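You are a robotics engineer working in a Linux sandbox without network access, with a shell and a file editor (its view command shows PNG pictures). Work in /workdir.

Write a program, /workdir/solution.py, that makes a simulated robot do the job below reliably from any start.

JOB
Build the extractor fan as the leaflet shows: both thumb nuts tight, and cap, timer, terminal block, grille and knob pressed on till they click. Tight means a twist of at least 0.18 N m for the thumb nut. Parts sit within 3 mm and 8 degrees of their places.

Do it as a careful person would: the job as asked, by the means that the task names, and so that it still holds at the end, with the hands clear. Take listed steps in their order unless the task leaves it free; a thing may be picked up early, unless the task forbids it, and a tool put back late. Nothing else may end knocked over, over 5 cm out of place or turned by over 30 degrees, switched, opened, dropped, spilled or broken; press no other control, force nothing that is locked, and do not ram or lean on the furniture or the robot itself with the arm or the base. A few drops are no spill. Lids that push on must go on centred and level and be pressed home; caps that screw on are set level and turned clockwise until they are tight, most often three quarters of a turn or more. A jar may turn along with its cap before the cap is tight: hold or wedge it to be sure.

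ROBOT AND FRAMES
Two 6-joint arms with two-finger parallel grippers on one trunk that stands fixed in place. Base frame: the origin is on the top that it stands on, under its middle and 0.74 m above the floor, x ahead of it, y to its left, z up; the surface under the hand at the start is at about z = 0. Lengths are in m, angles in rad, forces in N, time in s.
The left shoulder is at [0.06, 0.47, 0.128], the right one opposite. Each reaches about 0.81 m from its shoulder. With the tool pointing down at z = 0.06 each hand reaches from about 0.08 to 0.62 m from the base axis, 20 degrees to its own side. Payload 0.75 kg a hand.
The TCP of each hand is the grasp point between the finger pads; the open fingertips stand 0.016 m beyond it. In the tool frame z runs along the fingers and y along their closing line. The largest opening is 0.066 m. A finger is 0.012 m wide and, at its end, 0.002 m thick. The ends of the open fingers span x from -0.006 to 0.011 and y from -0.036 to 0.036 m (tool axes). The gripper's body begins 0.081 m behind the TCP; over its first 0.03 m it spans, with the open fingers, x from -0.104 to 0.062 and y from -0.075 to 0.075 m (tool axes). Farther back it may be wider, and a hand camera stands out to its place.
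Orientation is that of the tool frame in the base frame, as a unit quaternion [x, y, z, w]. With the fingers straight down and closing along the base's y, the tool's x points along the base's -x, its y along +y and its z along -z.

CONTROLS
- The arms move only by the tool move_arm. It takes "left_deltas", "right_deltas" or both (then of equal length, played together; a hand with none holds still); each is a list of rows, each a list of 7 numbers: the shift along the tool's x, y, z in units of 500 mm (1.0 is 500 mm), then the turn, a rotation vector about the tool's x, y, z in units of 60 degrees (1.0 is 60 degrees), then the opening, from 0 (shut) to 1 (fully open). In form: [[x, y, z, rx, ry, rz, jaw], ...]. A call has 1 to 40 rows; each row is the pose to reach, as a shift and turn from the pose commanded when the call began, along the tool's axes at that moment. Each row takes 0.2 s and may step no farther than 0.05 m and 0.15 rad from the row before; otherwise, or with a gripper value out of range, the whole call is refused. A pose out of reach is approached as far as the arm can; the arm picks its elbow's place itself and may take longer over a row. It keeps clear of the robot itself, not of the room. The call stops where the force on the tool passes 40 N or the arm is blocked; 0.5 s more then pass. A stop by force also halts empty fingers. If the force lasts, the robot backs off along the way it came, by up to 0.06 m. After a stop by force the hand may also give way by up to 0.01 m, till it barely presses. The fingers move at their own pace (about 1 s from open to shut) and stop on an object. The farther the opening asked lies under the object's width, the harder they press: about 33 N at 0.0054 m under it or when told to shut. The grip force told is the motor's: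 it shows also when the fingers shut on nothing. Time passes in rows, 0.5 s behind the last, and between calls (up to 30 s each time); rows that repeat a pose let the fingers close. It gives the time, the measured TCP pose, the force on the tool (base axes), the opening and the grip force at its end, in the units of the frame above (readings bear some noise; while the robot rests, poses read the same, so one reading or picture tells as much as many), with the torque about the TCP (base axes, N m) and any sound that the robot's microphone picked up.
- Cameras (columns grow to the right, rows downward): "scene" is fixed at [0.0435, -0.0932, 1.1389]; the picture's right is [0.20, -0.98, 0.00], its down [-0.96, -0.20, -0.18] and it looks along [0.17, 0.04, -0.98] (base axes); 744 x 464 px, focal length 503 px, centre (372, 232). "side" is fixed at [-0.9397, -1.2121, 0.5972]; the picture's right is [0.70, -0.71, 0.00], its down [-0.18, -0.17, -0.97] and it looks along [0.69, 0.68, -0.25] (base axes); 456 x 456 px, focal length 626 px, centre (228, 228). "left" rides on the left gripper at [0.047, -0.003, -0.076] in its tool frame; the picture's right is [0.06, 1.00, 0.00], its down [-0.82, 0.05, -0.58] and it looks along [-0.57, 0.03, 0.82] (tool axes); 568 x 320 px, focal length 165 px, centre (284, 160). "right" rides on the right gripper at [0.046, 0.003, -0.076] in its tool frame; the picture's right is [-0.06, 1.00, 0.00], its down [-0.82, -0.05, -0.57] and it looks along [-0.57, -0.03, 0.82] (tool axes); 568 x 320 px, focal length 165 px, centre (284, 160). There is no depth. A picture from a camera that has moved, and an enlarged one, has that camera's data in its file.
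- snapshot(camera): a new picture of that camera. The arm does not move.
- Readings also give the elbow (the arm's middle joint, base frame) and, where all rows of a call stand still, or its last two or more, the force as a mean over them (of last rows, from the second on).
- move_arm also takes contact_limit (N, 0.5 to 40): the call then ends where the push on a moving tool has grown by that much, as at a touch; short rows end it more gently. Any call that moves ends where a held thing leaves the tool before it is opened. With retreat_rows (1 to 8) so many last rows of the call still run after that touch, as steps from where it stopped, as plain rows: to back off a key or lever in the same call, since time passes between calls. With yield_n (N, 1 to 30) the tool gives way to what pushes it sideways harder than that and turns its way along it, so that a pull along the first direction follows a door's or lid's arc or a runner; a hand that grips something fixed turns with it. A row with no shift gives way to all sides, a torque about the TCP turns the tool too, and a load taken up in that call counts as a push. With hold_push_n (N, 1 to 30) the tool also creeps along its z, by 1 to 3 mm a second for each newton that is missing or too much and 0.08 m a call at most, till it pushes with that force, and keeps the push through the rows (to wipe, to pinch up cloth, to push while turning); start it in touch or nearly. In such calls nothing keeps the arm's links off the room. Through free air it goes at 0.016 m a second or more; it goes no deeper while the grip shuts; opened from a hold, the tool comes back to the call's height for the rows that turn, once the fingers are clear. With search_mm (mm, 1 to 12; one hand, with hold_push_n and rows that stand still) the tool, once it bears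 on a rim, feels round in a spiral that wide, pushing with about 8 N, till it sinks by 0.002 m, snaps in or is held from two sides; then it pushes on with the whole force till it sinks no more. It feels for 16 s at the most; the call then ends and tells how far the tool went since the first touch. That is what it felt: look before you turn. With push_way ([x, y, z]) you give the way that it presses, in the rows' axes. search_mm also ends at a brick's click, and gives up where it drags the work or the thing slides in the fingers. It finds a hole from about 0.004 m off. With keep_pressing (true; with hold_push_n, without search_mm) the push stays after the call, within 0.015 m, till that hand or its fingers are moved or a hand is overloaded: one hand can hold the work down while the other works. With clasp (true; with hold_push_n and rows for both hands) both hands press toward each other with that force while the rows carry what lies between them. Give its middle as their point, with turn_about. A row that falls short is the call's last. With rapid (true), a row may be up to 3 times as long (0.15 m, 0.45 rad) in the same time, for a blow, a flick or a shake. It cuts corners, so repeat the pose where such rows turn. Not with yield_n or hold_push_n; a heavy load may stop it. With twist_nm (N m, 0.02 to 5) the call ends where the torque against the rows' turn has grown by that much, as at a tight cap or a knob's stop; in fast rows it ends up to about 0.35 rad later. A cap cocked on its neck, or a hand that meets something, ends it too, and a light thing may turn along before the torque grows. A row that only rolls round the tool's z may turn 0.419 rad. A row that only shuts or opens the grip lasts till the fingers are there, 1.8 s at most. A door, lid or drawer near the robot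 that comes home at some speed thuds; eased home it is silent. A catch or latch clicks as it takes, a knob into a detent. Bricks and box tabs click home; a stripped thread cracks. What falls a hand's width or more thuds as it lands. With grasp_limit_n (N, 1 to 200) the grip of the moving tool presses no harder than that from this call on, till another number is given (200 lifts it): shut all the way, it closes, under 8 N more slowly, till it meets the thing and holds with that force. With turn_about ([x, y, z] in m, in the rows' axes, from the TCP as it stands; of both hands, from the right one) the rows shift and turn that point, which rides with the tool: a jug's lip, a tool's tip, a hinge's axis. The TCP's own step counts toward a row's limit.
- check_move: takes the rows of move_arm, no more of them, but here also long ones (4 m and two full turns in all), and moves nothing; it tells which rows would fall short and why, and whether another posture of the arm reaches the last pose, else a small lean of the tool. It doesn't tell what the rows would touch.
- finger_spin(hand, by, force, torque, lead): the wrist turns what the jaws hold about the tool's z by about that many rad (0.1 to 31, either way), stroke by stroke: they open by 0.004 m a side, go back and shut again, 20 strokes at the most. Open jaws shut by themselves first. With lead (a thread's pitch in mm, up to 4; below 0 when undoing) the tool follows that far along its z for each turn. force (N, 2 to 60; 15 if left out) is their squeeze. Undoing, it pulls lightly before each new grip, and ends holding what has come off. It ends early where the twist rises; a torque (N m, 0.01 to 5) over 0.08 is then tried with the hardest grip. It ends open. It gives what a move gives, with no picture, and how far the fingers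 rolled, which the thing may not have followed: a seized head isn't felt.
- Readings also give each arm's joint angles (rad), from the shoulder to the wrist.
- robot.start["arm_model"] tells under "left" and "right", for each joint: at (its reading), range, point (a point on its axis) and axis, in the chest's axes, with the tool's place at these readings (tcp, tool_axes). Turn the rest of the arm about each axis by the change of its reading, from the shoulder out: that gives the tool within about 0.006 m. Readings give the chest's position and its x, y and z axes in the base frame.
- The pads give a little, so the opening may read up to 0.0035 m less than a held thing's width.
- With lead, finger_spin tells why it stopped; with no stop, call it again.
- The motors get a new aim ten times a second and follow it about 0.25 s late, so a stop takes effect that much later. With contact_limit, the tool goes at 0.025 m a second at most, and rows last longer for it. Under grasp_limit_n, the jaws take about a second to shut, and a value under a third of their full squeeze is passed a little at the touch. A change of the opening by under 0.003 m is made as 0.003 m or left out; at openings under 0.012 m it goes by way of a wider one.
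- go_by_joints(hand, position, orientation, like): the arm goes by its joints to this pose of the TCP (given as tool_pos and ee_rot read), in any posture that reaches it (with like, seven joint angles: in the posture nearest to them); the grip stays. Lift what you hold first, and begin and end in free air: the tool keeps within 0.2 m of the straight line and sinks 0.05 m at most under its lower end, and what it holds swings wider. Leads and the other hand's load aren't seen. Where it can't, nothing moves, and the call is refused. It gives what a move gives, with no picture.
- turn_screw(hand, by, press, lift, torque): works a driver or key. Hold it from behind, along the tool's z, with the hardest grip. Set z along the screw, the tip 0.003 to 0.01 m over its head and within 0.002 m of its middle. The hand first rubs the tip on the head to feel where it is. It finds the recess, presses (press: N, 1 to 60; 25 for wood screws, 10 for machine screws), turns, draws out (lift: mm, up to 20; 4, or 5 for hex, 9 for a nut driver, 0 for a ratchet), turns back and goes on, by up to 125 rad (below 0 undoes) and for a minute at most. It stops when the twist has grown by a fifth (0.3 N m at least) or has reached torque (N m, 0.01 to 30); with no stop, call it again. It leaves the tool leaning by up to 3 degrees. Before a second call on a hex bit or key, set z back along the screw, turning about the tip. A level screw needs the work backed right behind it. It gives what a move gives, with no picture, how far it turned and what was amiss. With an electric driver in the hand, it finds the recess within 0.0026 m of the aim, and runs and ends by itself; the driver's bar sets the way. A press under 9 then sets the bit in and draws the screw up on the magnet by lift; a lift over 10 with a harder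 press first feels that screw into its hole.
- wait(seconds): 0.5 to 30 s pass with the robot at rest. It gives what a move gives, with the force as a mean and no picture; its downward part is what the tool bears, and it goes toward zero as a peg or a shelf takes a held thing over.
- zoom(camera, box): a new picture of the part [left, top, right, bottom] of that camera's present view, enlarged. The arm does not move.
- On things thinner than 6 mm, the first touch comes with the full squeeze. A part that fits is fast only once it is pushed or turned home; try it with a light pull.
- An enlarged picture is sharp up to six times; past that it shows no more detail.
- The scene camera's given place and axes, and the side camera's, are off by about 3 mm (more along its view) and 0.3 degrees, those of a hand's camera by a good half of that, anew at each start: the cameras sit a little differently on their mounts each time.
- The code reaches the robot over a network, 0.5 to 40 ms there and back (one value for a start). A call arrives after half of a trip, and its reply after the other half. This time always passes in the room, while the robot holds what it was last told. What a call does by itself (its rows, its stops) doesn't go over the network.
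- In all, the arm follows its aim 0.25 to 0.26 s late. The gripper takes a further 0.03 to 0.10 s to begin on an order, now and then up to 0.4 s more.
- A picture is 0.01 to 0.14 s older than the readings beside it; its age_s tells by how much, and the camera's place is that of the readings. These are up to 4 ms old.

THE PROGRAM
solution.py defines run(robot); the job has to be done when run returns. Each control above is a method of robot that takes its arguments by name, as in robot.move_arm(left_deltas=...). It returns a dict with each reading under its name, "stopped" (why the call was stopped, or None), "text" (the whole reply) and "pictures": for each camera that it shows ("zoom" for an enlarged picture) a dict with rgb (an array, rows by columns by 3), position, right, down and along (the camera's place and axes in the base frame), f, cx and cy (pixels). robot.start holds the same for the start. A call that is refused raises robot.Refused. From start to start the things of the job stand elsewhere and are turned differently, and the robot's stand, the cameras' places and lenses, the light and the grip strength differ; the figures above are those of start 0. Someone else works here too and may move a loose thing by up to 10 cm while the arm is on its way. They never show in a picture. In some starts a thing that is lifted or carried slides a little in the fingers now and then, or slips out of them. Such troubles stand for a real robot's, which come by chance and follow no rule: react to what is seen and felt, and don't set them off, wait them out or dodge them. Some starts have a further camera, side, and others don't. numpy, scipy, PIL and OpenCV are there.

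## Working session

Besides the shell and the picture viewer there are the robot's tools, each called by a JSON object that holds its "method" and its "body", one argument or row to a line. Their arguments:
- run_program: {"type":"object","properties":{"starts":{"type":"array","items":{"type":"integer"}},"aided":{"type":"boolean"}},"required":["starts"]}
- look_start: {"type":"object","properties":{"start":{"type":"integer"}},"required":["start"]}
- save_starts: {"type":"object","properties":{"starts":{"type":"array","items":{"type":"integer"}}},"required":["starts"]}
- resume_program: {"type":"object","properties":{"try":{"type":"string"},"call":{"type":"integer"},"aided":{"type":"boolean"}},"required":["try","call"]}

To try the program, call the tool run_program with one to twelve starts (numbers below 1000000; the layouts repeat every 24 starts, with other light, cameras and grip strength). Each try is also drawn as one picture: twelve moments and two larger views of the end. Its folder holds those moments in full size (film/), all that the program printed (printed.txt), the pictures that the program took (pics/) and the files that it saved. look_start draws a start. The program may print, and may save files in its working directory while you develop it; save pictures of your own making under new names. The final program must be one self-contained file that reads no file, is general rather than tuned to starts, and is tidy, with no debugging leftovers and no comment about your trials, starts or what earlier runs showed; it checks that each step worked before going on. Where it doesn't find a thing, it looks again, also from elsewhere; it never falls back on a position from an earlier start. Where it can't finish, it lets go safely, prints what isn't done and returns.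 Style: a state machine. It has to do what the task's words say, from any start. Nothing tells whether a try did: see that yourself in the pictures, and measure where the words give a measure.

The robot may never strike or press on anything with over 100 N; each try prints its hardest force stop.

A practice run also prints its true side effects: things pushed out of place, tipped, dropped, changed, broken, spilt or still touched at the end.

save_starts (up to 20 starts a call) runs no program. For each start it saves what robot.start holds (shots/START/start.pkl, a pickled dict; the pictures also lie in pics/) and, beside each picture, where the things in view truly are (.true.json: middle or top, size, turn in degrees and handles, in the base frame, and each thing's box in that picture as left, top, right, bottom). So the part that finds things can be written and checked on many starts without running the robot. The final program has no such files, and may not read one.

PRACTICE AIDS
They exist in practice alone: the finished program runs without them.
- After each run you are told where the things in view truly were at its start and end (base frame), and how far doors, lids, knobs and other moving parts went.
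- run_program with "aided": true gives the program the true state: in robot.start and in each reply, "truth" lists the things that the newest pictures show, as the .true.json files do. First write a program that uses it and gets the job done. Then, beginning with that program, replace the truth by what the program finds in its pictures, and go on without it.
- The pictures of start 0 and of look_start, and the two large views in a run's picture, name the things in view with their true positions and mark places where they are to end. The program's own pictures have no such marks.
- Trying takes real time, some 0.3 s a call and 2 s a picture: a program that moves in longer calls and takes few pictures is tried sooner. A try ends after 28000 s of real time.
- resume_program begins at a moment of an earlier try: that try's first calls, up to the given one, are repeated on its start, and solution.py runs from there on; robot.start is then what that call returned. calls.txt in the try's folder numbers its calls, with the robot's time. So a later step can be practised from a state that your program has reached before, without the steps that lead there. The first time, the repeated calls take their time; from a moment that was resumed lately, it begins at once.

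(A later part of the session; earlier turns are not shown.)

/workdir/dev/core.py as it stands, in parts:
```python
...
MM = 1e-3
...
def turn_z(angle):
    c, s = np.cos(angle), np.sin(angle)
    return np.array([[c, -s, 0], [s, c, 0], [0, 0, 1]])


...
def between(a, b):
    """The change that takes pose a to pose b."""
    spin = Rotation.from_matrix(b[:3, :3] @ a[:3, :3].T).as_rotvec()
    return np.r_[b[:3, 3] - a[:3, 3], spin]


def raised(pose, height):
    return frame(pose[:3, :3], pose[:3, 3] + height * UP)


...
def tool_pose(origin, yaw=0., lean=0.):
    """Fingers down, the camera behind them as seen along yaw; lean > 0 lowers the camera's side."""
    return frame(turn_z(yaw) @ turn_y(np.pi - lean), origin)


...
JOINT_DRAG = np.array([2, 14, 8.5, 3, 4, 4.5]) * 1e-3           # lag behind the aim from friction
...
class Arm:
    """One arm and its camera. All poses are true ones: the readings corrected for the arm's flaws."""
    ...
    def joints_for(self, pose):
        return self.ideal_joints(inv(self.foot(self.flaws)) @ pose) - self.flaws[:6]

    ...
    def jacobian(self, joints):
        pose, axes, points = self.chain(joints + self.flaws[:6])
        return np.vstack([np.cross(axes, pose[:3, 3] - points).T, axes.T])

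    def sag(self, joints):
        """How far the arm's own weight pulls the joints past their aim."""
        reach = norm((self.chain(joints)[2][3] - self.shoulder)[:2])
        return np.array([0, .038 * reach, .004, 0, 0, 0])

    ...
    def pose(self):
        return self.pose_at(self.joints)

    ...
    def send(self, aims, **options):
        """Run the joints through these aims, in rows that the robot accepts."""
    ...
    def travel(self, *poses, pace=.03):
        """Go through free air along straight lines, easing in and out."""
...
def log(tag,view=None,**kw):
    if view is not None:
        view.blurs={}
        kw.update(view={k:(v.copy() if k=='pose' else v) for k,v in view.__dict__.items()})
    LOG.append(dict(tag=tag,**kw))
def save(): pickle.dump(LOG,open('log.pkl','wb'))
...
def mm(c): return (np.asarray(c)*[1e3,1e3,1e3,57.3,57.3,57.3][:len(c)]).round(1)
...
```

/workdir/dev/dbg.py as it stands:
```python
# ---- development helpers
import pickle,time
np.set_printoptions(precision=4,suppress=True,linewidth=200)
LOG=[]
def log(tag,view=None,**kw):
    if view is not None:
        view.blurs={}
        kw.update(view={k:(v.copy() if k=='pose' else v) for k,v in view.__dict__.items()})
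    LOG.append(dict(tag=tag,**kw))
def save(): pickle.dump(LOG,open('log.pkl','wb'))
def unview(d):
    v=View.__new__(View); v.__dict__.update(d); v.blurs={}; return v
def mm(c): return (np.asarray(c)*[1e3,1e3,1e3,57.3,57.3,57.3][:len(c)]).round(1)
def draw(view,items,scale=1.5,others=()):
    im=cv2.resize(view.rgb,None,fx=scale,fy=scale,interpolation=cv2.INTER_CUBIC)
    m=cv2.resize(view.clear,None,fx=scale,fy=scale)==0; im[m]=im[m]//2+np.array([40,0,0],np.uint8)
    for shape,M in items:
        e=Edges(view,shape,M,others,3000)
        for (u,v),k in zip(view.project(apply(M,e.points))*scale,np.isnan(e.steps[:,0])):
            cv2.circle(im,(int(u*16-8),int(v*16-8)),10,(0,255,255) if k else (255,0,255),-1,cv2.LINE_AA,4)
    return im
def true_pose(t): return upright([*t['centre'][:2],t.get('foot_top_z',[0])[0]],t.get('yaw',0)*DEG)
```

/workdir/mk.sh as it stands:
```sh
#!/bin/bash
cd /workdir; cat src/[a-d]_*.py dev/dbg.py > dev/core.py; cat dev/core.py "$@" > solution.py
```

View /tmp/a.png

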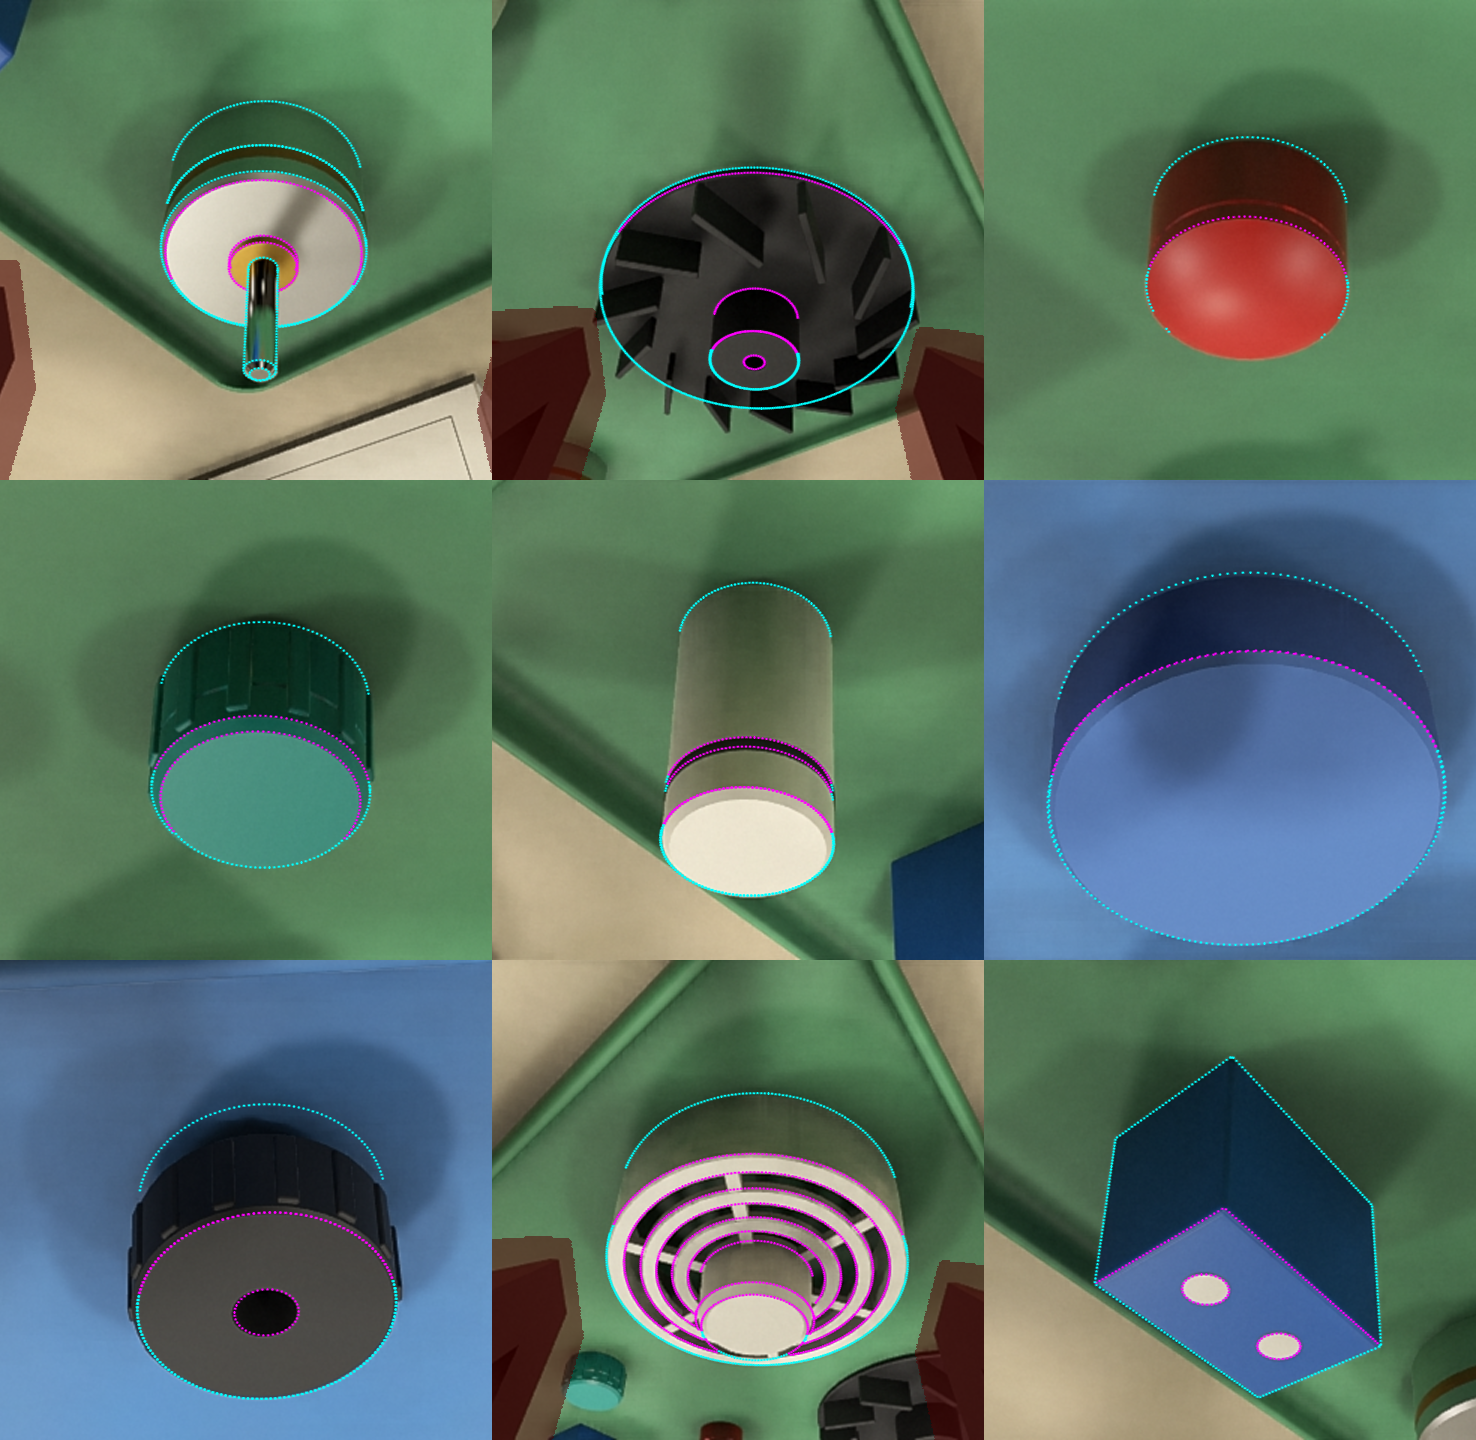

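```bash
cd /workdir; cat > dev/e5.py <<'EOF'
def err(A,P):
    e=between(P,A.pose); d=P[:3,3]-A.shoulder; R=turn_z(-np.arctan2(d[1],d[0])); return mm(np.r_[R@e[:3],R@e[3:]])
def run(robot):
    try: main(robot)
    finally: save()
def main(robot):
    A=Arm(robot,'left'); rng=np.random.default_rng(0)
    for trial in range(18):
        P=tool_pose([rng.uniform(.2,.35),rng.uniform(.02,.14),.115],rng.uniform(-2.5,.5)); goal=A.joints_for(P)
        down=A.joints_for(raised(P,-MM))-goal; sg=np.where(np.abs(down)>3e-4,np.sign(down),[1,0,0,1,0,1])
        A.travel(raised(P,.05),raised(P,.012)); A.travel(P,pace=.004); E=[err(A,P)]
        mode=trial%3
        if mode==0:
            head=sg*(np.abs(down)>3e-4)
            for k in range(6):
                e=goal-A.joints; s=np.sign(e)*(np.abs(e)>8e-4); q=A.joints
                A.send([A.aim+e+(s-head)*np.abs(s)*.7*JOINT_DRAG]*2); head=np.where(s!=0,s,head); E.append(err(A,P))
            for k in range(2):
                A.send([A.aim+down*2+(sg-head)*(np.abs(down)>3e-4)*.7*JOINT_DRAG]*2); head=sg; E.append(err(A,raised(P,-2*MM*(k+1))))
        elif mode==1:
            bias=0*goal
            for k in range(5):
                base=goal-A.sag(goal)+bias; back=-down*6-sg*np.array([5,0,0,9,0,9])*1e-3
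                A.send([base+back-sg*JOINT_DRAG]*2+[base+back*t+sg*JOINT_DRAG for t in(.8,.6,.4,.2,0,0)]); E.append(err(A,P)); bias+=goal-A.joints
            for k in range(2):
                A.send([A.aim+down*2]*2); E.append(err(A,raised(P,-2*MM*(k+1))))
        else:
            for k in range(5):
                e=between(A.pose,P); J=A.jacobian(A.joints); dq=np.zeros(6); dq[[0,4]]=np.linalg.lstsq(J[:2][:,[0,4]],e[:2],rcond=None)[0]
                a=A.aim+dq; w=np.array([7,0,0,0,14,0])*1e-3
                A.send([a+w,a-w*.9,a+w*.75,a-w*.6,a+w*.45,a-w*.3,a+w*.15,a]); E.append(err(A,P))
            z=A.pose[2,3]-P[2,3]
            for k in range(2):
                A.send([A.aim+down*2]*2); E.append(err(A,raised(P,z-2*MM*(k+1))))
        log('t',mode=mode,E=E)
EOF
./mk.sh dev/e5.py; cat > dev/t13.py <<'EOF'
from core import *
import glob
for f in sorted(glob.glob('../runs/011*/log.pkl')):
  L=pickle.load(open(f,'rb'))
  for m in range(3):
    E=np.array([l['E'] for l in L if l['mode']==m]); print('mode',m)
    for k in range(E.shape[1]): print(k,' '.join('(%4.1f %4.1f %4.1f)'%tuple(e[:3]) for e in E[:,k]),np.abs(E[:,k,3:]).max(0))
EOF
```

```text
(no output)
```

{"method": "run_program", "body": {
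  "starts": [5],
  "aided": true
}}

```text
start 5: the program ran to its end; ended at 315 s after 177 calls; force stops 0; side effects: none; picture: runs/011_start5/film.png
truly, at the start (base frame, m): fan back plate middle [0.29, 0.1, 0.04], turned -26.0 degrees; fan motor middle [0.439, 0.29, 0.03], turned -87.0 degrees; impeller middle [0.416, 0.423, 0.014], turned -87.0 degrees; capacitor middle [0.285, 0.274, 0.023], turned -87.0 degrees; fan hood middle [0.4, -0.175, 0.047], turned -90.0 degrees; filter pad middle [0.258, -0.24, 0.013], turned -90.0 degrees; spinner cap middle [0.382, 0.338, 0.011], turned -87.0 degrees; timer module middle [0.36, 0.277, 0.02], turned -87.0 degrees; terminal block middle [0.196, 0.296, 0.008], turned 95.0 degrees; thumb nut middle [0.24, -0.149, 0.012], turned 41.0 degrees; thumb nut middle [0.16, -0.101, 0.008], turned 24.0 degrees; round grille middle [0.292, 0.425, 0.022], turned -87.0 degrees; timer knob middle [0.313, 0.332, 0.011], turned -116.0 degrees; purple face cloth middle [0.347, -0.433, 0.018], its own corners [[0.353, -0.424, 0.003], [0.462, -0.379, 0.003], [0.301, -0.505, 0.003], [0.203, -0.389, 0.004]], 34% lying open; bathroom cleaner spray middle [0.437, -0.722, 0.25], turned -8.0 degrees; sanitiser spray middle [0.308, -0.731, 0.25], turned -5.0 degrees
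truly, at the end (base frame, m): fan back plate middle [0.29, 0.1, 0.04], turned -26.0 degrees; fan motor middle [0.439, 0.29, 0.03], turned -87.0 degrees; impeller middle [0.416, 0.423, 0.014], turned -87.0 degrees; capacitor middle [0.285, 0.274, 0.023], turned -87.0 degrees; fan hood middle [0.4, -0.175, 0.047], turned -90.0 degrees; filter pad middle [0.258, -0.24, 0.013], turned -90.0 degrees; spinner cap middle [0.382, 0.338, 0.011], turned -87.0 degrees; timer module middle [0.36, 0.277, 0.02], turned -87.0 degrees; terminal block middle [0.196, 0.296, 0.008], turned 95.0 degrees; thumb nut middle [0.24, -0.149, 0.012], turned 41.0 degrees; thumb nut middle [0.16, -0.101, 0.008], turned 24.0 degrees; round grille middle [0.292, 0.425, 0.022], turned -87.0 degrees; timer knob middle [0.313, 0.332, 0.011], turned -116.0 degrees; purple face cloth middle [0.347, -0.433, 0.018], its own corners [[0.353, -0.424, 0.003], [0.462, -0.379, 0.003], [0.301, -0.505, 0.003], [0.203, -0.389, 0.004]], 34% lying open; bathroom cleaner spray middle [0.437, -0.722, 0.25], turned -8.0 degrees; sanitiser spray middle [0.308, -0.731, 0.25], turned -5.0 degrees
```

```bash
cd /workdir/dev; python3 t13.py
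```

```text
mode 0
0 (-0.3  0.3 -2.1) ( 0.3  0.7 -1.4) ( 0.1  1.0 -1.5) ( 0.1 -0.1 -1.5) (-0.1 -0.1 -2.9) ( 0.2  1.0  0.3) [0.2 0.4 0.2]
1 (-0.2 -0.9 -2.9) (-1.7 -0.7 -4.0) (-0.1  0.4 -1.7) (-1.3  1.3 -4.9) (-1.1  0.1 -2.3) ( 0.3  0.7  0.1) [0.3 0.7 0.5]
2 (-0.7  0.2 -2.2) (-0.4 -0.9 -0.5) (-1.1 -0.5 -1.3) (-0.9  0.9 -0.5) ( 0.1 -0.3  0.3) (-0.5 -0.8  0.1) [0.1 0.5 0.5]
3 ( 0.1  1.1  1.7) ( 0.4 -0.4  2.2) ( 0.6 -0.8 -0.4) ( 0.9  0.2  1.8) ( 0.3 -0.7  0.3) (-0.1 -0.8  0.2) [0.3 0.3 0.7]
4 ( 0.4 -0.9 -0.1) ( 0.1  0.8 -1.7) ( 1.4 -1.0  0.6) ( 1.1 -1.1  1.4) (-0.4 -0.5  0.4) (-0.6  0.1  0.7) [0.3 0.3 0.5]
5 ( 0.6  0.3  0.1) (-0.1  1.6  0.4) (-0.4  1.8 -0.2) ( 0.1  0.9  0.4) ( 0.5 -0.0 -0.2) ( 0.7 -1.3  0.7) [0.2 0.3 0.3]
6 (-0.7 -0.4 -0.1) ( 0.5 -0.1  0.7) (-1.3  0.3 -0.5) (-0.3  1.1 -0.7) ( 0.1  1.0 -0.7) ( 0.2  1.0  1.4) [0.3 0.3 0.4]
7 (-0.1 -0.3  0.5) ( 1.0 -0.4  2.4) (-1.5 -0.4 -0.2) (-0.4  0.9 -0.3) ( 0.0  0.9  0.4) ( 0.2  1.1  3.3) [0.2 0.4 0.3]
8 ( 0.1 -0.7  1.9) ( 0.9 -0.4  3.0) (-1.0 -0.6  1.0) ( 0.4  0.9  1.2) ( 0.1  0.9  1.2) ( 0.3  0.8  3.8) [0.3 0.5 0.3]
mode 1
0 (-0.1  1.5 -1.8) (-0.3  0.8  1.0) (-0.1  1.8 -1.1) ( 0.2  2.0 -2.3) (-0.4  0.6 -3.4) (-0.6  0.7 -2.5) [0.2 0.6 0.3]
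1 (-0.3  1.7 -2.3) (-0.4  1.0 -4.2) (-0.9  0.9 -2.5) (-0.1  1.8 -6.1) ( 0.6  0.6 -3.0) (-0.5 -0.3 -2.2) [0.2 0.6 0.3]
2 (-0.0 -1.1 -0.7) (-0.2  0.7 -1.7) ( 0.9  0.7  0.3) (-0.1 -0.6  3.1) (-1.0  0.3  1.2) ( 0.8  1.8 -0.3) [0.3 0.4 0.3]
3 (-0.2  1.0  0.8) (-0.1 -0.6  0.0) (-0.6 -0.5 -0.5) (-0.2 -0.2  0.7) ( 0.4 -0.5  0.1) (-0.8 -0.2 -0.1) [0.2 0.2 0.2]
4 (-0.7 -0.1 -0.9) ( 0.6 -0.0  2.4) ( 0.0 -0.6  0.3) (-0.6  0.0  0.2) (-0.4 -0.2 -1.5) ( 0.4 -2.4 -0.4) [0.3 0.3 0.2]
5 ( 0.6  0.1  0.3) (-0.8  0.6 -0.4) ( 0.1 -0.4  0.6) ( 0.1 -0.6 -1.4) ( 0.3  0.1  0.9) ( 0.2  2.1  0.5) [0.3 0.3 0.3]
6 ( 0.6 -0.0  1.0) (-0.3  0.2  0.5) (-0.2 -0.7  0.9) (-0.2 -0.7  0.2) ( 0.2  0.2  1.2) ( 0.5  0.8 -0.1) [0.3 0.3 0.3]
7 ( 0.4 -0.7  1.5) (-0.2 -0.5  0.5) ( 0.0 -0.6  0.5) ( 0.5 -0.7  0.7) (-0.2  0.1  1.2) ( 0.2  0.9  0.9) [0.3 0.3 0.3]
mode 2
0 (-0.4  1.4 -3.0) (-1.2  1.2 -1.9) (-0.0  0.7 -2.5) (-0.6  0.8 -2.6) ( 0.1  0.6 -2.1) (-0.2  0.9 -2.6) [0.1 0.6 0.2]
1 (-0.6 -0.8 -4.0) ( 0.0 -1.3 -3.5) (-0.9 -0.1 -4.0) (-0.1 -1.7 -5.9) (-0.5 -0.1 -4.4) (-0.6  1.0 -4.1) [0.2 0.7 0.4]
2 (-0.3 -0.3 -5.3) (-0.3 -0.4 -4.9) ( 0.0 -0.5 -5.0) (-1.0 -0.7 -6.7) ( 0.0 -0.9 -5.6) (-0.5  0.0 -4.4) [0.2 0.9 0.6]
3 (-0.7  0.2 -5.4) (-0.1  0.0 -5.3) (-0.3  0.6 -5.8) ( 1.0  0.0 -7.0) (-0.3  0.4 -5.9) (-0.1 -0.2 -4.8) [0.2 0.6 0.4]
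4 ( 0.4 -0.2 -5.8) (-0.0 -0.3 -5.3) ( 0.2  0.5 -6.0) (-1.2  0.4 -7.0) (-0.1  0.1 -7.3) ( 0.3 -0.2 -5.0) [0.3 0.9 0.4]
5 (-0.5  0.2 -5.7) ( 0.3  0.2 -5.6) (-1.1 -0.8 -6.0) (-0.0 -0.7 -7.2) (-0.9 -0.1 -6.5) (-0.7 -0.1 -6.1) [0.2 0.7 0.6]
6 ( 0.5  0.7  1.6) ( 0.7  0.3  1.8) (-0.5 -0.7  1.7) ( 1.3 -0.1  1.8) (-0.5 -0.1  1.9) (-0.6 -0.1  2.0) [0.2 0.7 0.6]
7 ( 0.7  0.6  3.4) ( 1.6  0.3  3.3) ( 1.0 -0.8  3.1) ( 2.5 -0.4  3.7) ( 0.8 -0.1  3.3) ( 0.2 -0.1  3.4) [0.2 0.5 0.6]
```

```bash
cd /workdir; ls; ls src dev; wc -l src/*.py; cat mk.sh; cat src/a_math.py
```

```text
dev
mk.sh
pics
runs
shots
solution.py
src
start0
dev:
ba.py
ba2.py
core.py
dbg.py
e1.py
e2.py
e3.py
e4.py
e5.py
geo.py
lib0.py
mont.py
ortho.py
plt.py
t1.py
t10.py
t11.py
t12.py
t13.py
t2.py
t3.py
t4.py
t5.py
t6.py
t7.py
t8.py
t9.py
truth.py
vis0.py

src:
a_math.py
b_vision.py
c_shapes.py
d_arm.py
   76 src/a_math.py
  310 src/b_vision.py
   27 src/c_shapes.py
  191 src/d_arm.py
  604 total
#!/bin/bash
cd /workdir; cat src/[a-d]_*.py dev/dbg.py > dev/core.py; cat dev/core.py "$@" > solution.py
import itertools

import cv2
import numpy as np
from numpy.linalg import inv, norm
from scipy.spatial.transform import Rotation

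MM = 1e-3
DEG = np.pi / 180
UP = np.array([0., 0., 1.])


# ---------------------------------------------------------------- poses

def frame(axes=None, origin=(0, 0, 0)):
    pose = np.eye(4)
    if axes is not None:
        pose[:3, :3] = axes
    pose[:3, 3] = origin
    return pose


def turn(vector):
    return cv2.Rodrigues(np.asarray(vector, float))[0]


def turn_y(angle):
    c, s = np.cos(angle), np.sin(angle)
    return np.array([[c, 0, s], [0, 1, 0], [-s, 0, c]])


def turn_z(angle):
    c, s = np.cos(angle), np.sin(angle)
    return np.array([[c, -s, 0], [s, c, 0], [0, 0, 1]])


def apply(pose, points):
    return np.asarray(points) @ pose[:3, :3].T + pose[:3, 3]


def moved(pose, change):
    """The pose shifted by change[:3] and turned about its own origin by change[3:]."""
    return frame(turn(change[3:]) @ pose[:3, :3], pose[:3, 3] + change[:3])


def between(a, b):
    """The change that takes pose a to pose b."""
    spin = Rotation.from_matrix(b[:3, :3] @ a[:3, :3].T).as_rotvec()
    return np.r_[b[:3, 3] - a[:3, 3], spin]


def raised(pose, height):
    return frame(pose[:3, :3], pose[:3, 3] + height * UP)


def upright(origin, yaw=0.):
    return frame(turn_z(yaw), origin)


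def yaw_of(pose):
    return np.arctan2(pose[1, 0] - pose[0, 1], pose[0, 0] + pose[1, 1])


def tilt_of(pose):
    return np.arccos(np.clip(pose[2, 2], -1, 1))


def wrapped(angle):
    return (angle + np.pi) % (2 * np.pi) - np.pi


def tool_pose(origin, yaw=0., lean=0.):
    """Fingers down, the camera behind them as seen along yaw; lean > 0 lowers the camera's side."""
    return frame(turn_z(yaw) @ turn_y(np.pi - lean), origin)
```

```bash
cd /workdir; cat src/b_vision.py src/c_shapes.py
```

```text
# ---------------------------------------------------------------- fitting shapes to pictures

ANY = (np.nan,) * 3     # the colour of a surface that mirrors its surroundings


class View:
    """A picture and the pose of its camera."""

    def __init__(self, picture):
        self.rgb = picture['rgb']
        self.focal = picture['f']
        self.centre = np.array([picture['cx'], picture['cy']])
        axes = np.array([picture['right'], picture['down'], picture['along']]).T
        self.told = frame(Rotation.from_matrix(axes).as_matrix(), picture['position'])
        self.pose = self.told
        self.size = np.array(self.rgb.shape[1::-1])
        self.clear = np.ones(self.rgb.shape[:2], np.uint8)
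        self.blurs = {}

    def blurred(self, sigma):
        if sigma not in self.blurs:
            self.blurs[sigma] = cv2.GaussianBlur(self.rgb.astype('f4'), (0, 0), sigma)
        return self.blurs[sigma]

    def project(self, points):
        local = (np.asarray(points) - self.pose[:3, 3]) @ self.pose[:3, :3]
        return self.focal * local[..., :2] / np.maximum(local[..., 2:], MM) + self.centre

    def rays(self, pixels):
        flat = (np.asarray(pixels, float) - self.centre) / self.focal
        return np.concatenate([flat, np.ones_like(flat[..., :1])], -1) @ self.pose[:3, :3].T

    def at_height(self, pixels, height):
        rays, eye = self.rays(pixels), self.pose[:3, 3]
        return eye + rays * (height - eye[2]) / rays[..., 2:]

    def sample(self, pixels, sigma):
        grid = (pixels.reshape(len(pixels), -1, 2) - .5).astype('f4')
        values = cv2.remap(self.blurred(sigma), grid, None, cv2.INTER_LINEAR,
                           borderMode=cv2.BORDER_REPLICATE)
        return values.reshape(pixels.shape[:-1] + (3,))

    def shows(self, pixels):
        cell = np.floor(pixels).astype(int)
        good = ((cell > 2) & (cell < self.size - 3)).all(1)
        good[good] = self.clear[cell[good, 1], cell[good, 0]] > 0
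        return good

    def cover(self, points, margin=0):
        """Mark the convex hull of these points as hidden."""
        hull = cv2.convexHull(np.clip(self.project(points), -2e4, 2e4).astype('i4'))
        cv2.fillConvexPoly(self.clear, hull, 0)
        if margin:
            cv2.polylines(self.clear, [hull], True, 0, 2 * margin)


class Shape:
    """A solid made of boxes and turned profiles (given in mm), with points along its edges."""

    def __init__(self, spacing=1.):
        self.spacing = spacing
        self.boxes, self.cones = np.zeros((0, 11)), np.zeros((0, 10))
        self.points, self.tangents = np.zeros((0, 3)), np.zeros((0, 3))

    def steps(self, length):
        count = max(2, int(length / self.spacing))
        return (np.arange(count) + .5) / count

    def add_edge(self, points, tangents):
        self.points = np.vstack([self.points, points * MM])
        self.tangents = np.vstack([self.tangents, np.broadcast_to(tangents, points.shape)])

    def line(self, a, b):
        self.add_edge(a + self.steps(norm(b - a))[:, None] * (b - a), (b - a) / norm(b - a))

    def circle(self, x, y, radius, z):
        angle = self.steps(2 * np.pi * radius) * 2 * np.pi
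        c, s = np.cos(angle), np.sin(angle)
        self.add_edge(np.c_[x + radius * c, y + radius * s, z + 0 * c], np.c_[-s, c, 0 * c])

    def box(self, x, y, dx, dy, z0, z1, colour, yaw=0., edges='top foot sides'):
        """edges may name: top, ridge (the long edges of the top), foot, sides."""
        sizes = np.array([x, y, (z0 + z1) / 2, dx / 2, dy / 2, (z1 - z0) / 2]) * MM
        self.boxes = np.vstack([self.boxes, [*sizes, np.cos(yaw), np.sin(yaw), *colour]])
        corners = [turn_z(yaw) @ [a * dx / 2, b * dy / 2, 0] + [x, y, 0]
                   for a, b in ((1, 1), (-1, 1), (-1, -1), (1, -1))]
        for k, (a, b) in enumerate(zip(corners, corners[1:] + corners)):
            if 'top' in edges or 'ridge' in edges and k % 2 == (dx < dy):
                self.line(a + z1 * UP, b + z1 * UP)
            if 'foot' in edges:
                self.line(a + z0 * UP, b + z0 * UP)
            if 'sides' in edges:
                self.line(a + z0 * UP, a + z1 * UP)
        return self

    def lathe(self, profile, colour, x=0., y=0., soft=(), outlined=True):
        """profile: (radius, z[, colour from here on]), from the outer foot up and inward.

        soft lists the corners of the profile that show no edge."""
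        for a, b in zip(profile, profile[1:]):
            colour = a[2] if len(a) > 2 else colour
            sizes = np.array([x, y, *a[:2], *b[:2]]) * MM
            self.cones = np.vstack([self.cones, [*sizes, outlined, *colour]])
        for k, (radius, z, *_) in enumerate(profile):
            if outlined and radius > 0 and k not in soft:
                self.circle(x, y, radius, z)
        return self

    def outline(self, eye):
        """Edge points and tangents, with the contours of the round sides as seen from eye."""
        points, tangents = [self.points], [self.tangents]
        for x, y, r0, z0, r1, z1, outlined in self.cones[:, :7]:
            if not outlined or z1 - z0 < 2 * MM:
                continue
            slope = (r1 - r0) / (z1 - z0)
            cosine = (r0 + slope * (eye[2] - z0)) / np.hypot(eye[0] - x, eye[1] - y)
            if abs(cosine) > .98:
                continue
            t = self.steps((z1 - z0) / MM)
            for sign in (-1, 1):
                angle = np.arctan2(eye[1] - y, eye[0] - x) + sign * np.arccos(cosine)
                c, s, radius = np.cos(angle), np.sin(angle), r0 + t * (r1 - r0)
                points.append(np.c_[x + radius * c, y + radius * s, z0 + t * (z1 - z0)])
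                tangents.append(np.tile([slope * c, slope * s, 1], (len(t), 1)))
        return np.vstack(points), np.vstack(tangents)

    def cast(self, eye, rays):
        """Depth, normal and colour of the first surface that each ray meets."""
        depth = np.full(len(rays), np.inf)
        normal, colour = np.zeros((len(rays), 3)), np.full((len(rays), 3), np.nan)
        with np.errstate(divide='ignore', invalid='ignore'):
            for solids, hit in ((self.boxes, hit_boxes), (self.cones, hit_cones)):
                if len(solids):
                    new_depth, new_normal, which = hit(solids, eye, rays)
                    nearer = new_depth < depth
                    depth[nearer], normal[nearer] = new_depth[nearer], new_normal[nearer]
                    colour[nearer] = solids[which[nearer], -3:]
        return depth, normal, colour


def hit_boxes(boxes, eye, rays):
    c, s = boxes[:, 6], boxes[:, 7]
    x, y, z = (eye - boxes[:, :3]).T
    dx, dy, dz = rays.T[..., None]
    start = np.array([c * x + s * y, c * y - s * x, z])[:, None]
    way = np.array([c * dx + s * dy, c * dy - s * dx, dz + 0 * c])
    middle, half = -start / way, boxes[:, 3:6].T[:, None] / np.abs(way)
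    near = middle - half
    depth = near.max(0)
    depth[~((depth < (middle + half).min(0)) & (depth > 0))] = np.inf
    i, which = np.arange(len(rays)), depth.argmin(1)
    face = near[:, i, which].argmax(0)
    nx, ny, nz = np.eye(3)[face].T * -np.sign(way[face, i, which])
    c, s = c[which], s[which]
    return depth[i, which], np.c_[c * nx - s * ny, s * nx + c * ny, nz], which


def hit_cones(cones, eye, rays):
    x, y, r0, z0, r1, z1 = cones[:, :6].T
    x, y = eye[0] - x, eye[1] - y
    dx, dy, dz = rays.T[..., None]
    flat = np.abs(z1 - z0) < 1e-7
    slope = np.where(flat, 0, (r1 - r0) / (z1 - z0))
    r = r0 + slope * (eye[2] - z0)
    a, b = dx * dx + dy * dy - (slope * dz) ** 2, x * dx + y * dy - r * slope * dz
    root = np.sqrt(b * b - a * (x * x + y * y - r * r))
    depth = np.where(flat, (z0 - eye[2]) / dz, (-b - np.sign(z1 - z0) * root) / a)
    x, y, z = x + depth * dx, y + depth * dy, eye[2] + depth * dz
    r = np.hypot(x, y)
    within = np.where(flat, (r - r0) * (r - r1), (z - z0) * (z - z1)) <= 0
    depth = np.where(within & (depth > 0), depth, np.inf)
    i, which = np.arange(len(rays)), depth.argmin(1)
    length = np.hypot(r1 - r0, z1 - z0)
    outward = ((z1 - z0) / length)[which] / r[i, which]
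    normal = np.c_[x[i, which] * outward, y[i, which] * outward, ((r0 - r1) / length)[which]]
    return depth[i, which], normal, which


class Edges:
    """The edge points of a shape that a view shows, and the change of colour expected across them."""

    def __init__(self, view, shape, pose, others=(), limit=1400):
        self.view = view
        eye = apply(inv(pose), view.pose[:3, 3])
        self.points, self.tangents = shape.outline(eye)
        self.index = np.arange(len(self.points))
        self.steps = np.zeros_like(self.points)
        ahead = (apply(pose, self.points) - view.pose[:3, 3]) @ view.pose[:3, 2]
        seen = np.flatnonzero(view.shows(view.project(apply(pose, self.points))) & (ahead > .01))
        if len(seen) > limit:
            seen = seen[np.linspace(0, len(seen) - 1, limit).astype(int)]
        self.keep(seen)
        if not len(seen):
            return
        ahead = ahead[seen]
        pixels, along, across = self.drawn(pose)
        beside = np.vstack([pixels + 1.2 * across, pixels - 1.2 * across])
        depth, normal, colour = shape.cast(eye, view.rays(beside) @ pose[:3, :3])
        colour *= .55 + .45 * np.clip(normal @ pose[2, :3], -.3, 1)[:, None]
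        depth, step = depth.reshape(2, -1), colour[:len(seen)] - colour[len(seen):]
        slack = .5 * MM + 8 * ahead / view.focal
        with np.errstate(invalid='ignore', divide='ignore'):
            contour = ~(np.abs(depth[0] - depth[1]) < 2 * slack)
            faint = norm(step, axis=1) < 12
            self.steps = step / norm(step, axis=1)[:, None]
        self.steps[faint] = np.nan
        good = (np.abs(depth.min(0) - ahead) < slack) & (contour | ~faint)
        beside = np.vstack([pixels + 3 * across, pixels - 3 * across])
        for other, place in others:
            depth = other.cast(apply(inv(place), view.pose[:3, 3]), view.rays(beside) @ place[:3, :3])[0]
            good &= depth.reshape(2, -1).min(0) > ahead - MM
        self.keep(good)

    def __len__(self):
        return len(self.points)

    def keep(self, which):
        self.points, self.tangents = self.points[which], self.tangents[which]
        self.steps, self.index = self.steps[which], self.index[which]

    def drawn(self, pose):
        """Pixels, with the directions along and across the edge."""
        pixels = self.view.project(apply(pose, self.points))
        along = self.view.project(apply(pose, self.points + .1 * MM * self.tangents)) - pixels
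        along /= norm(along, axis=1)[:, None] + 1e-12
        return pixels, along, along[:, ::-1] * [1, -1]

    def contrast(self, a, b):
        """How well the colours on the two sides (point, place, rgb) agree with an edge."""
        expected = ((a - b) * np.nan_to_num(self.steps)[:, None]).sum(-1)
        value = np.where(np.isnan(self.steps[:, :1]), .8 * norm(a - b, axis=-1), expected)
        return np.maximum(value, 0) / ((a + b).mean(-1) / 2 + 60)

    def match(self, pose, reach):
        """Look for the picture's edge within about reach pixels across each point."""
        pixels, along, self.across = self.drawn(pose)
        cell = max(1, round(reach / 6))
        count = int(np.ceil(reach / cell)) + 2
        offsets = np.arange(-count, count + 1) * float(cell)
        line = pixels[:, None] + offsets[:, None] * self.across[:, None]
        colour = sum(self.view.sample(line + k * along[:, None], .7 * cell) for k in (-2, 0, 2)) / 3
        value, offsets = self.contrast(colour[:, 2:], colour[:, :-2]), offsets[2:-2]
        before, peak, after = value[:, :-2], value[:, 1:-1], value[:, 2:]
        merit = (peak > before) * (peak >= after) * peak / (peak + .15) * np.exp(-.75 * (offsets / reach) ** 2)
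        i, j = np.arange(len(self)), merit.argmax(1)
        before, peak, after = before[i, j], peak[i, j], after[i, j]
        fine = np.clip(.5 * (before - after) / np.minimum(before - 2 * peak + after, -1e-9), -.5, .5)
        self.found = pixels + (offsets[j] + cell * fine)[:, None] * self.across
        self.weight = (merit[i, j] > 0) * peak ** 2 / (peak ** 2 + .06 ** 2)

    def misfit(self, pose):
        """Distances to the matched edges in pixels, and how they depend on a change of pose."""
        view, world = self.view, apply(pose, self.points)
        local = apply(inv(view.pose), world)
        slope = np.c_[self.across, -(self.across * local[:, :2]).sum(1) / local[:, 2]]
        slope = slope * (view.focal / local[:, 2:]) @ view.pose[:3, :3].T
        distance = ((self.found - view.project(world)) * self.across).sum(1)
        return distance, np.c_[slope, np.cross(world - pose[:3, 3], slope)]


def fit(views, shape, pose, spread, reaches=(10, 6, 4, 2.5, 2.5), others=(), prior=None):
    """Pull a shape onto the pictures' edges; spread is the doubt about each part of the prior pose.

    Returns the pose, the share of its edges that were found, and its covariance."""
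    prior = pose if prior is None else prior
    stiffness = np.diag(1 / np.square(spread))
    drawn_at = None
    for reach in reaches:
        if drawn_at is None or np.abs(between(drawn_at, pose) * [1, 1, 1, .05, .05, .05]).max() > MM:
            edges = [e for e in (Edges(view, shape, pose, others) for view in views) if len(e)]
            drawn_at = pose
        if sum(map(len, edges)) < 12:
            return prior, 0., inv(stiffness)
        for edge in edges:
            edge.match(pose, reach)
        strength = np.concatenate([edge.weight for edge in edges])
        for width in (.6, .35, .35, .35):
            distance, slope = (np.concatenate(x) for x in zip(*(edge.misfit(pose) for edge in edges)))
            agree = strength / (1 + (distance / (reach * width)) ** 2) ** 2
            weight = agree * min(1, 60 / max(agree.sum(), 1)) / max(1, reach / 4) ** 2
            normal = slope.T @ (slope * weight[:, None]) + stiffness
            pull = slope.T @ (weight * distance) + stiffness @ between(pose, prior)
            pose = moved(pose, np.linalg.solve(normal, pull))
    return pose, agree.mean(), inv(normal)


def best_shift(view, shape, pose, reach, others=()):
    """Slide the shape's edges over the picture; returns the best score and its shift in pixels."""
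    edges = Edges(view, shape, pose, others, 300)
    if len(edges) < 10:
        return 0., np.zeros(2)
    pixels, _, across = edges.drawn(pose)
    cell = max(1.5, reach / 14)
    ticks = np.arange(-int(reach / cell), int(reach / cell) + 1) * cell
    shifts = np.stack(np.meshgrid(ticks, ticks), -1).reshape(-1, 2)
    sides = [view.sample((pixels + sign * cell * across)[:, None] + shifts, round(.7 * cell, 1))
             for sign in (1, -1)]
    value = edges.contrast(*sides)
    score = (value / (value + .12)).mean(0)
    return score.max(), shifts[score.argmax()]


def shifted_in(view, pose, shift):
    """The pose swung about the camera, so that it moves by shift in the picture."""
    pixel = np.clip(view.project(pose[:3, 3]), 0, view.size)
    a, b = view.rays(pixel), view.rays(pixel + shift)
    swing, eye = turn(np.cross(a, b) / norm(a) / norm(b)), view.pose[:3, 3]
    return frame(swing, eye - swing @ eye) @ pose


# ---------------------------------------------------------------- the parts (sizes in mm)

GREY, FLOOR, DARK = (165, 165, 162), (135, 135, 132), (55, 55, 55)
BLUE, ORANGE, WHITE = (45, 95, 200), (225, 115, 35), (240, 238, 228)
AXIS = (-24, 0)
STUDS = ((82, -62), (-82, 62))


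def plate_shape():
    shape = Shape(2).box(0, 0, 198.4, 158.6, 4.5, 6, FLOOR)
    shape.box(7, -58, 53.3, 21.4, 6, 6.4, (70, 70, 70), edges='top')
    shape.lathe([(24.75, 6), (24.75, 13.1), (21.4, 13.1), (21.4, 6)], GREY, *AXIS)
    shape.lathe([(14.3, 6), (14.3, 16.2), (11.4, 16.2), (11.4, 6)], DARK, 66, -2)
    scroll = [turn_z((18 * k - 10) * DEG)[:2, 0] * (52.45 + k) + AXIS for k in range(16)]
    for a, b in zip(scroll, scroll[1:]):
        shape.box(*(a + b) / 2, norm(b - a) + .4, 2.9, 6, 44.5, GREY, np.arctan2(*(b - a)[::-1]), 'ridge')
    for stud in STUDS:
        post = [(5.9, 6), (5.9, 64.1), (2.95, 64.1, ANY), (2.95, 79.2), (2, 80.2), (0, 80.2)]
        shape.lathe(post, GREY, *stud, soft=(2, 3))
    for sign in (1, -1):
        shape.box(0, sign * 73.3, 120, 2.2, 6, 13.3, GREY).box(sign * 93.3, 0, 2.2, 90, 6, 13.3, GREY)
        for y, dx, dy, colour in ((43, 26.7, 40.7, BLUE), (-33, 24.7, 16.7, ORANGE)):
            shape.box(66 + sign * (dx + 3.1) / 2, y, 3.1, dy + 6.2, 6, 14.1, colour)
            shape.box(66, y + sign * (dy + 3.1) / 2, dx + 6.2, 3.1, 6, 14.1, colour)
    return shape
```

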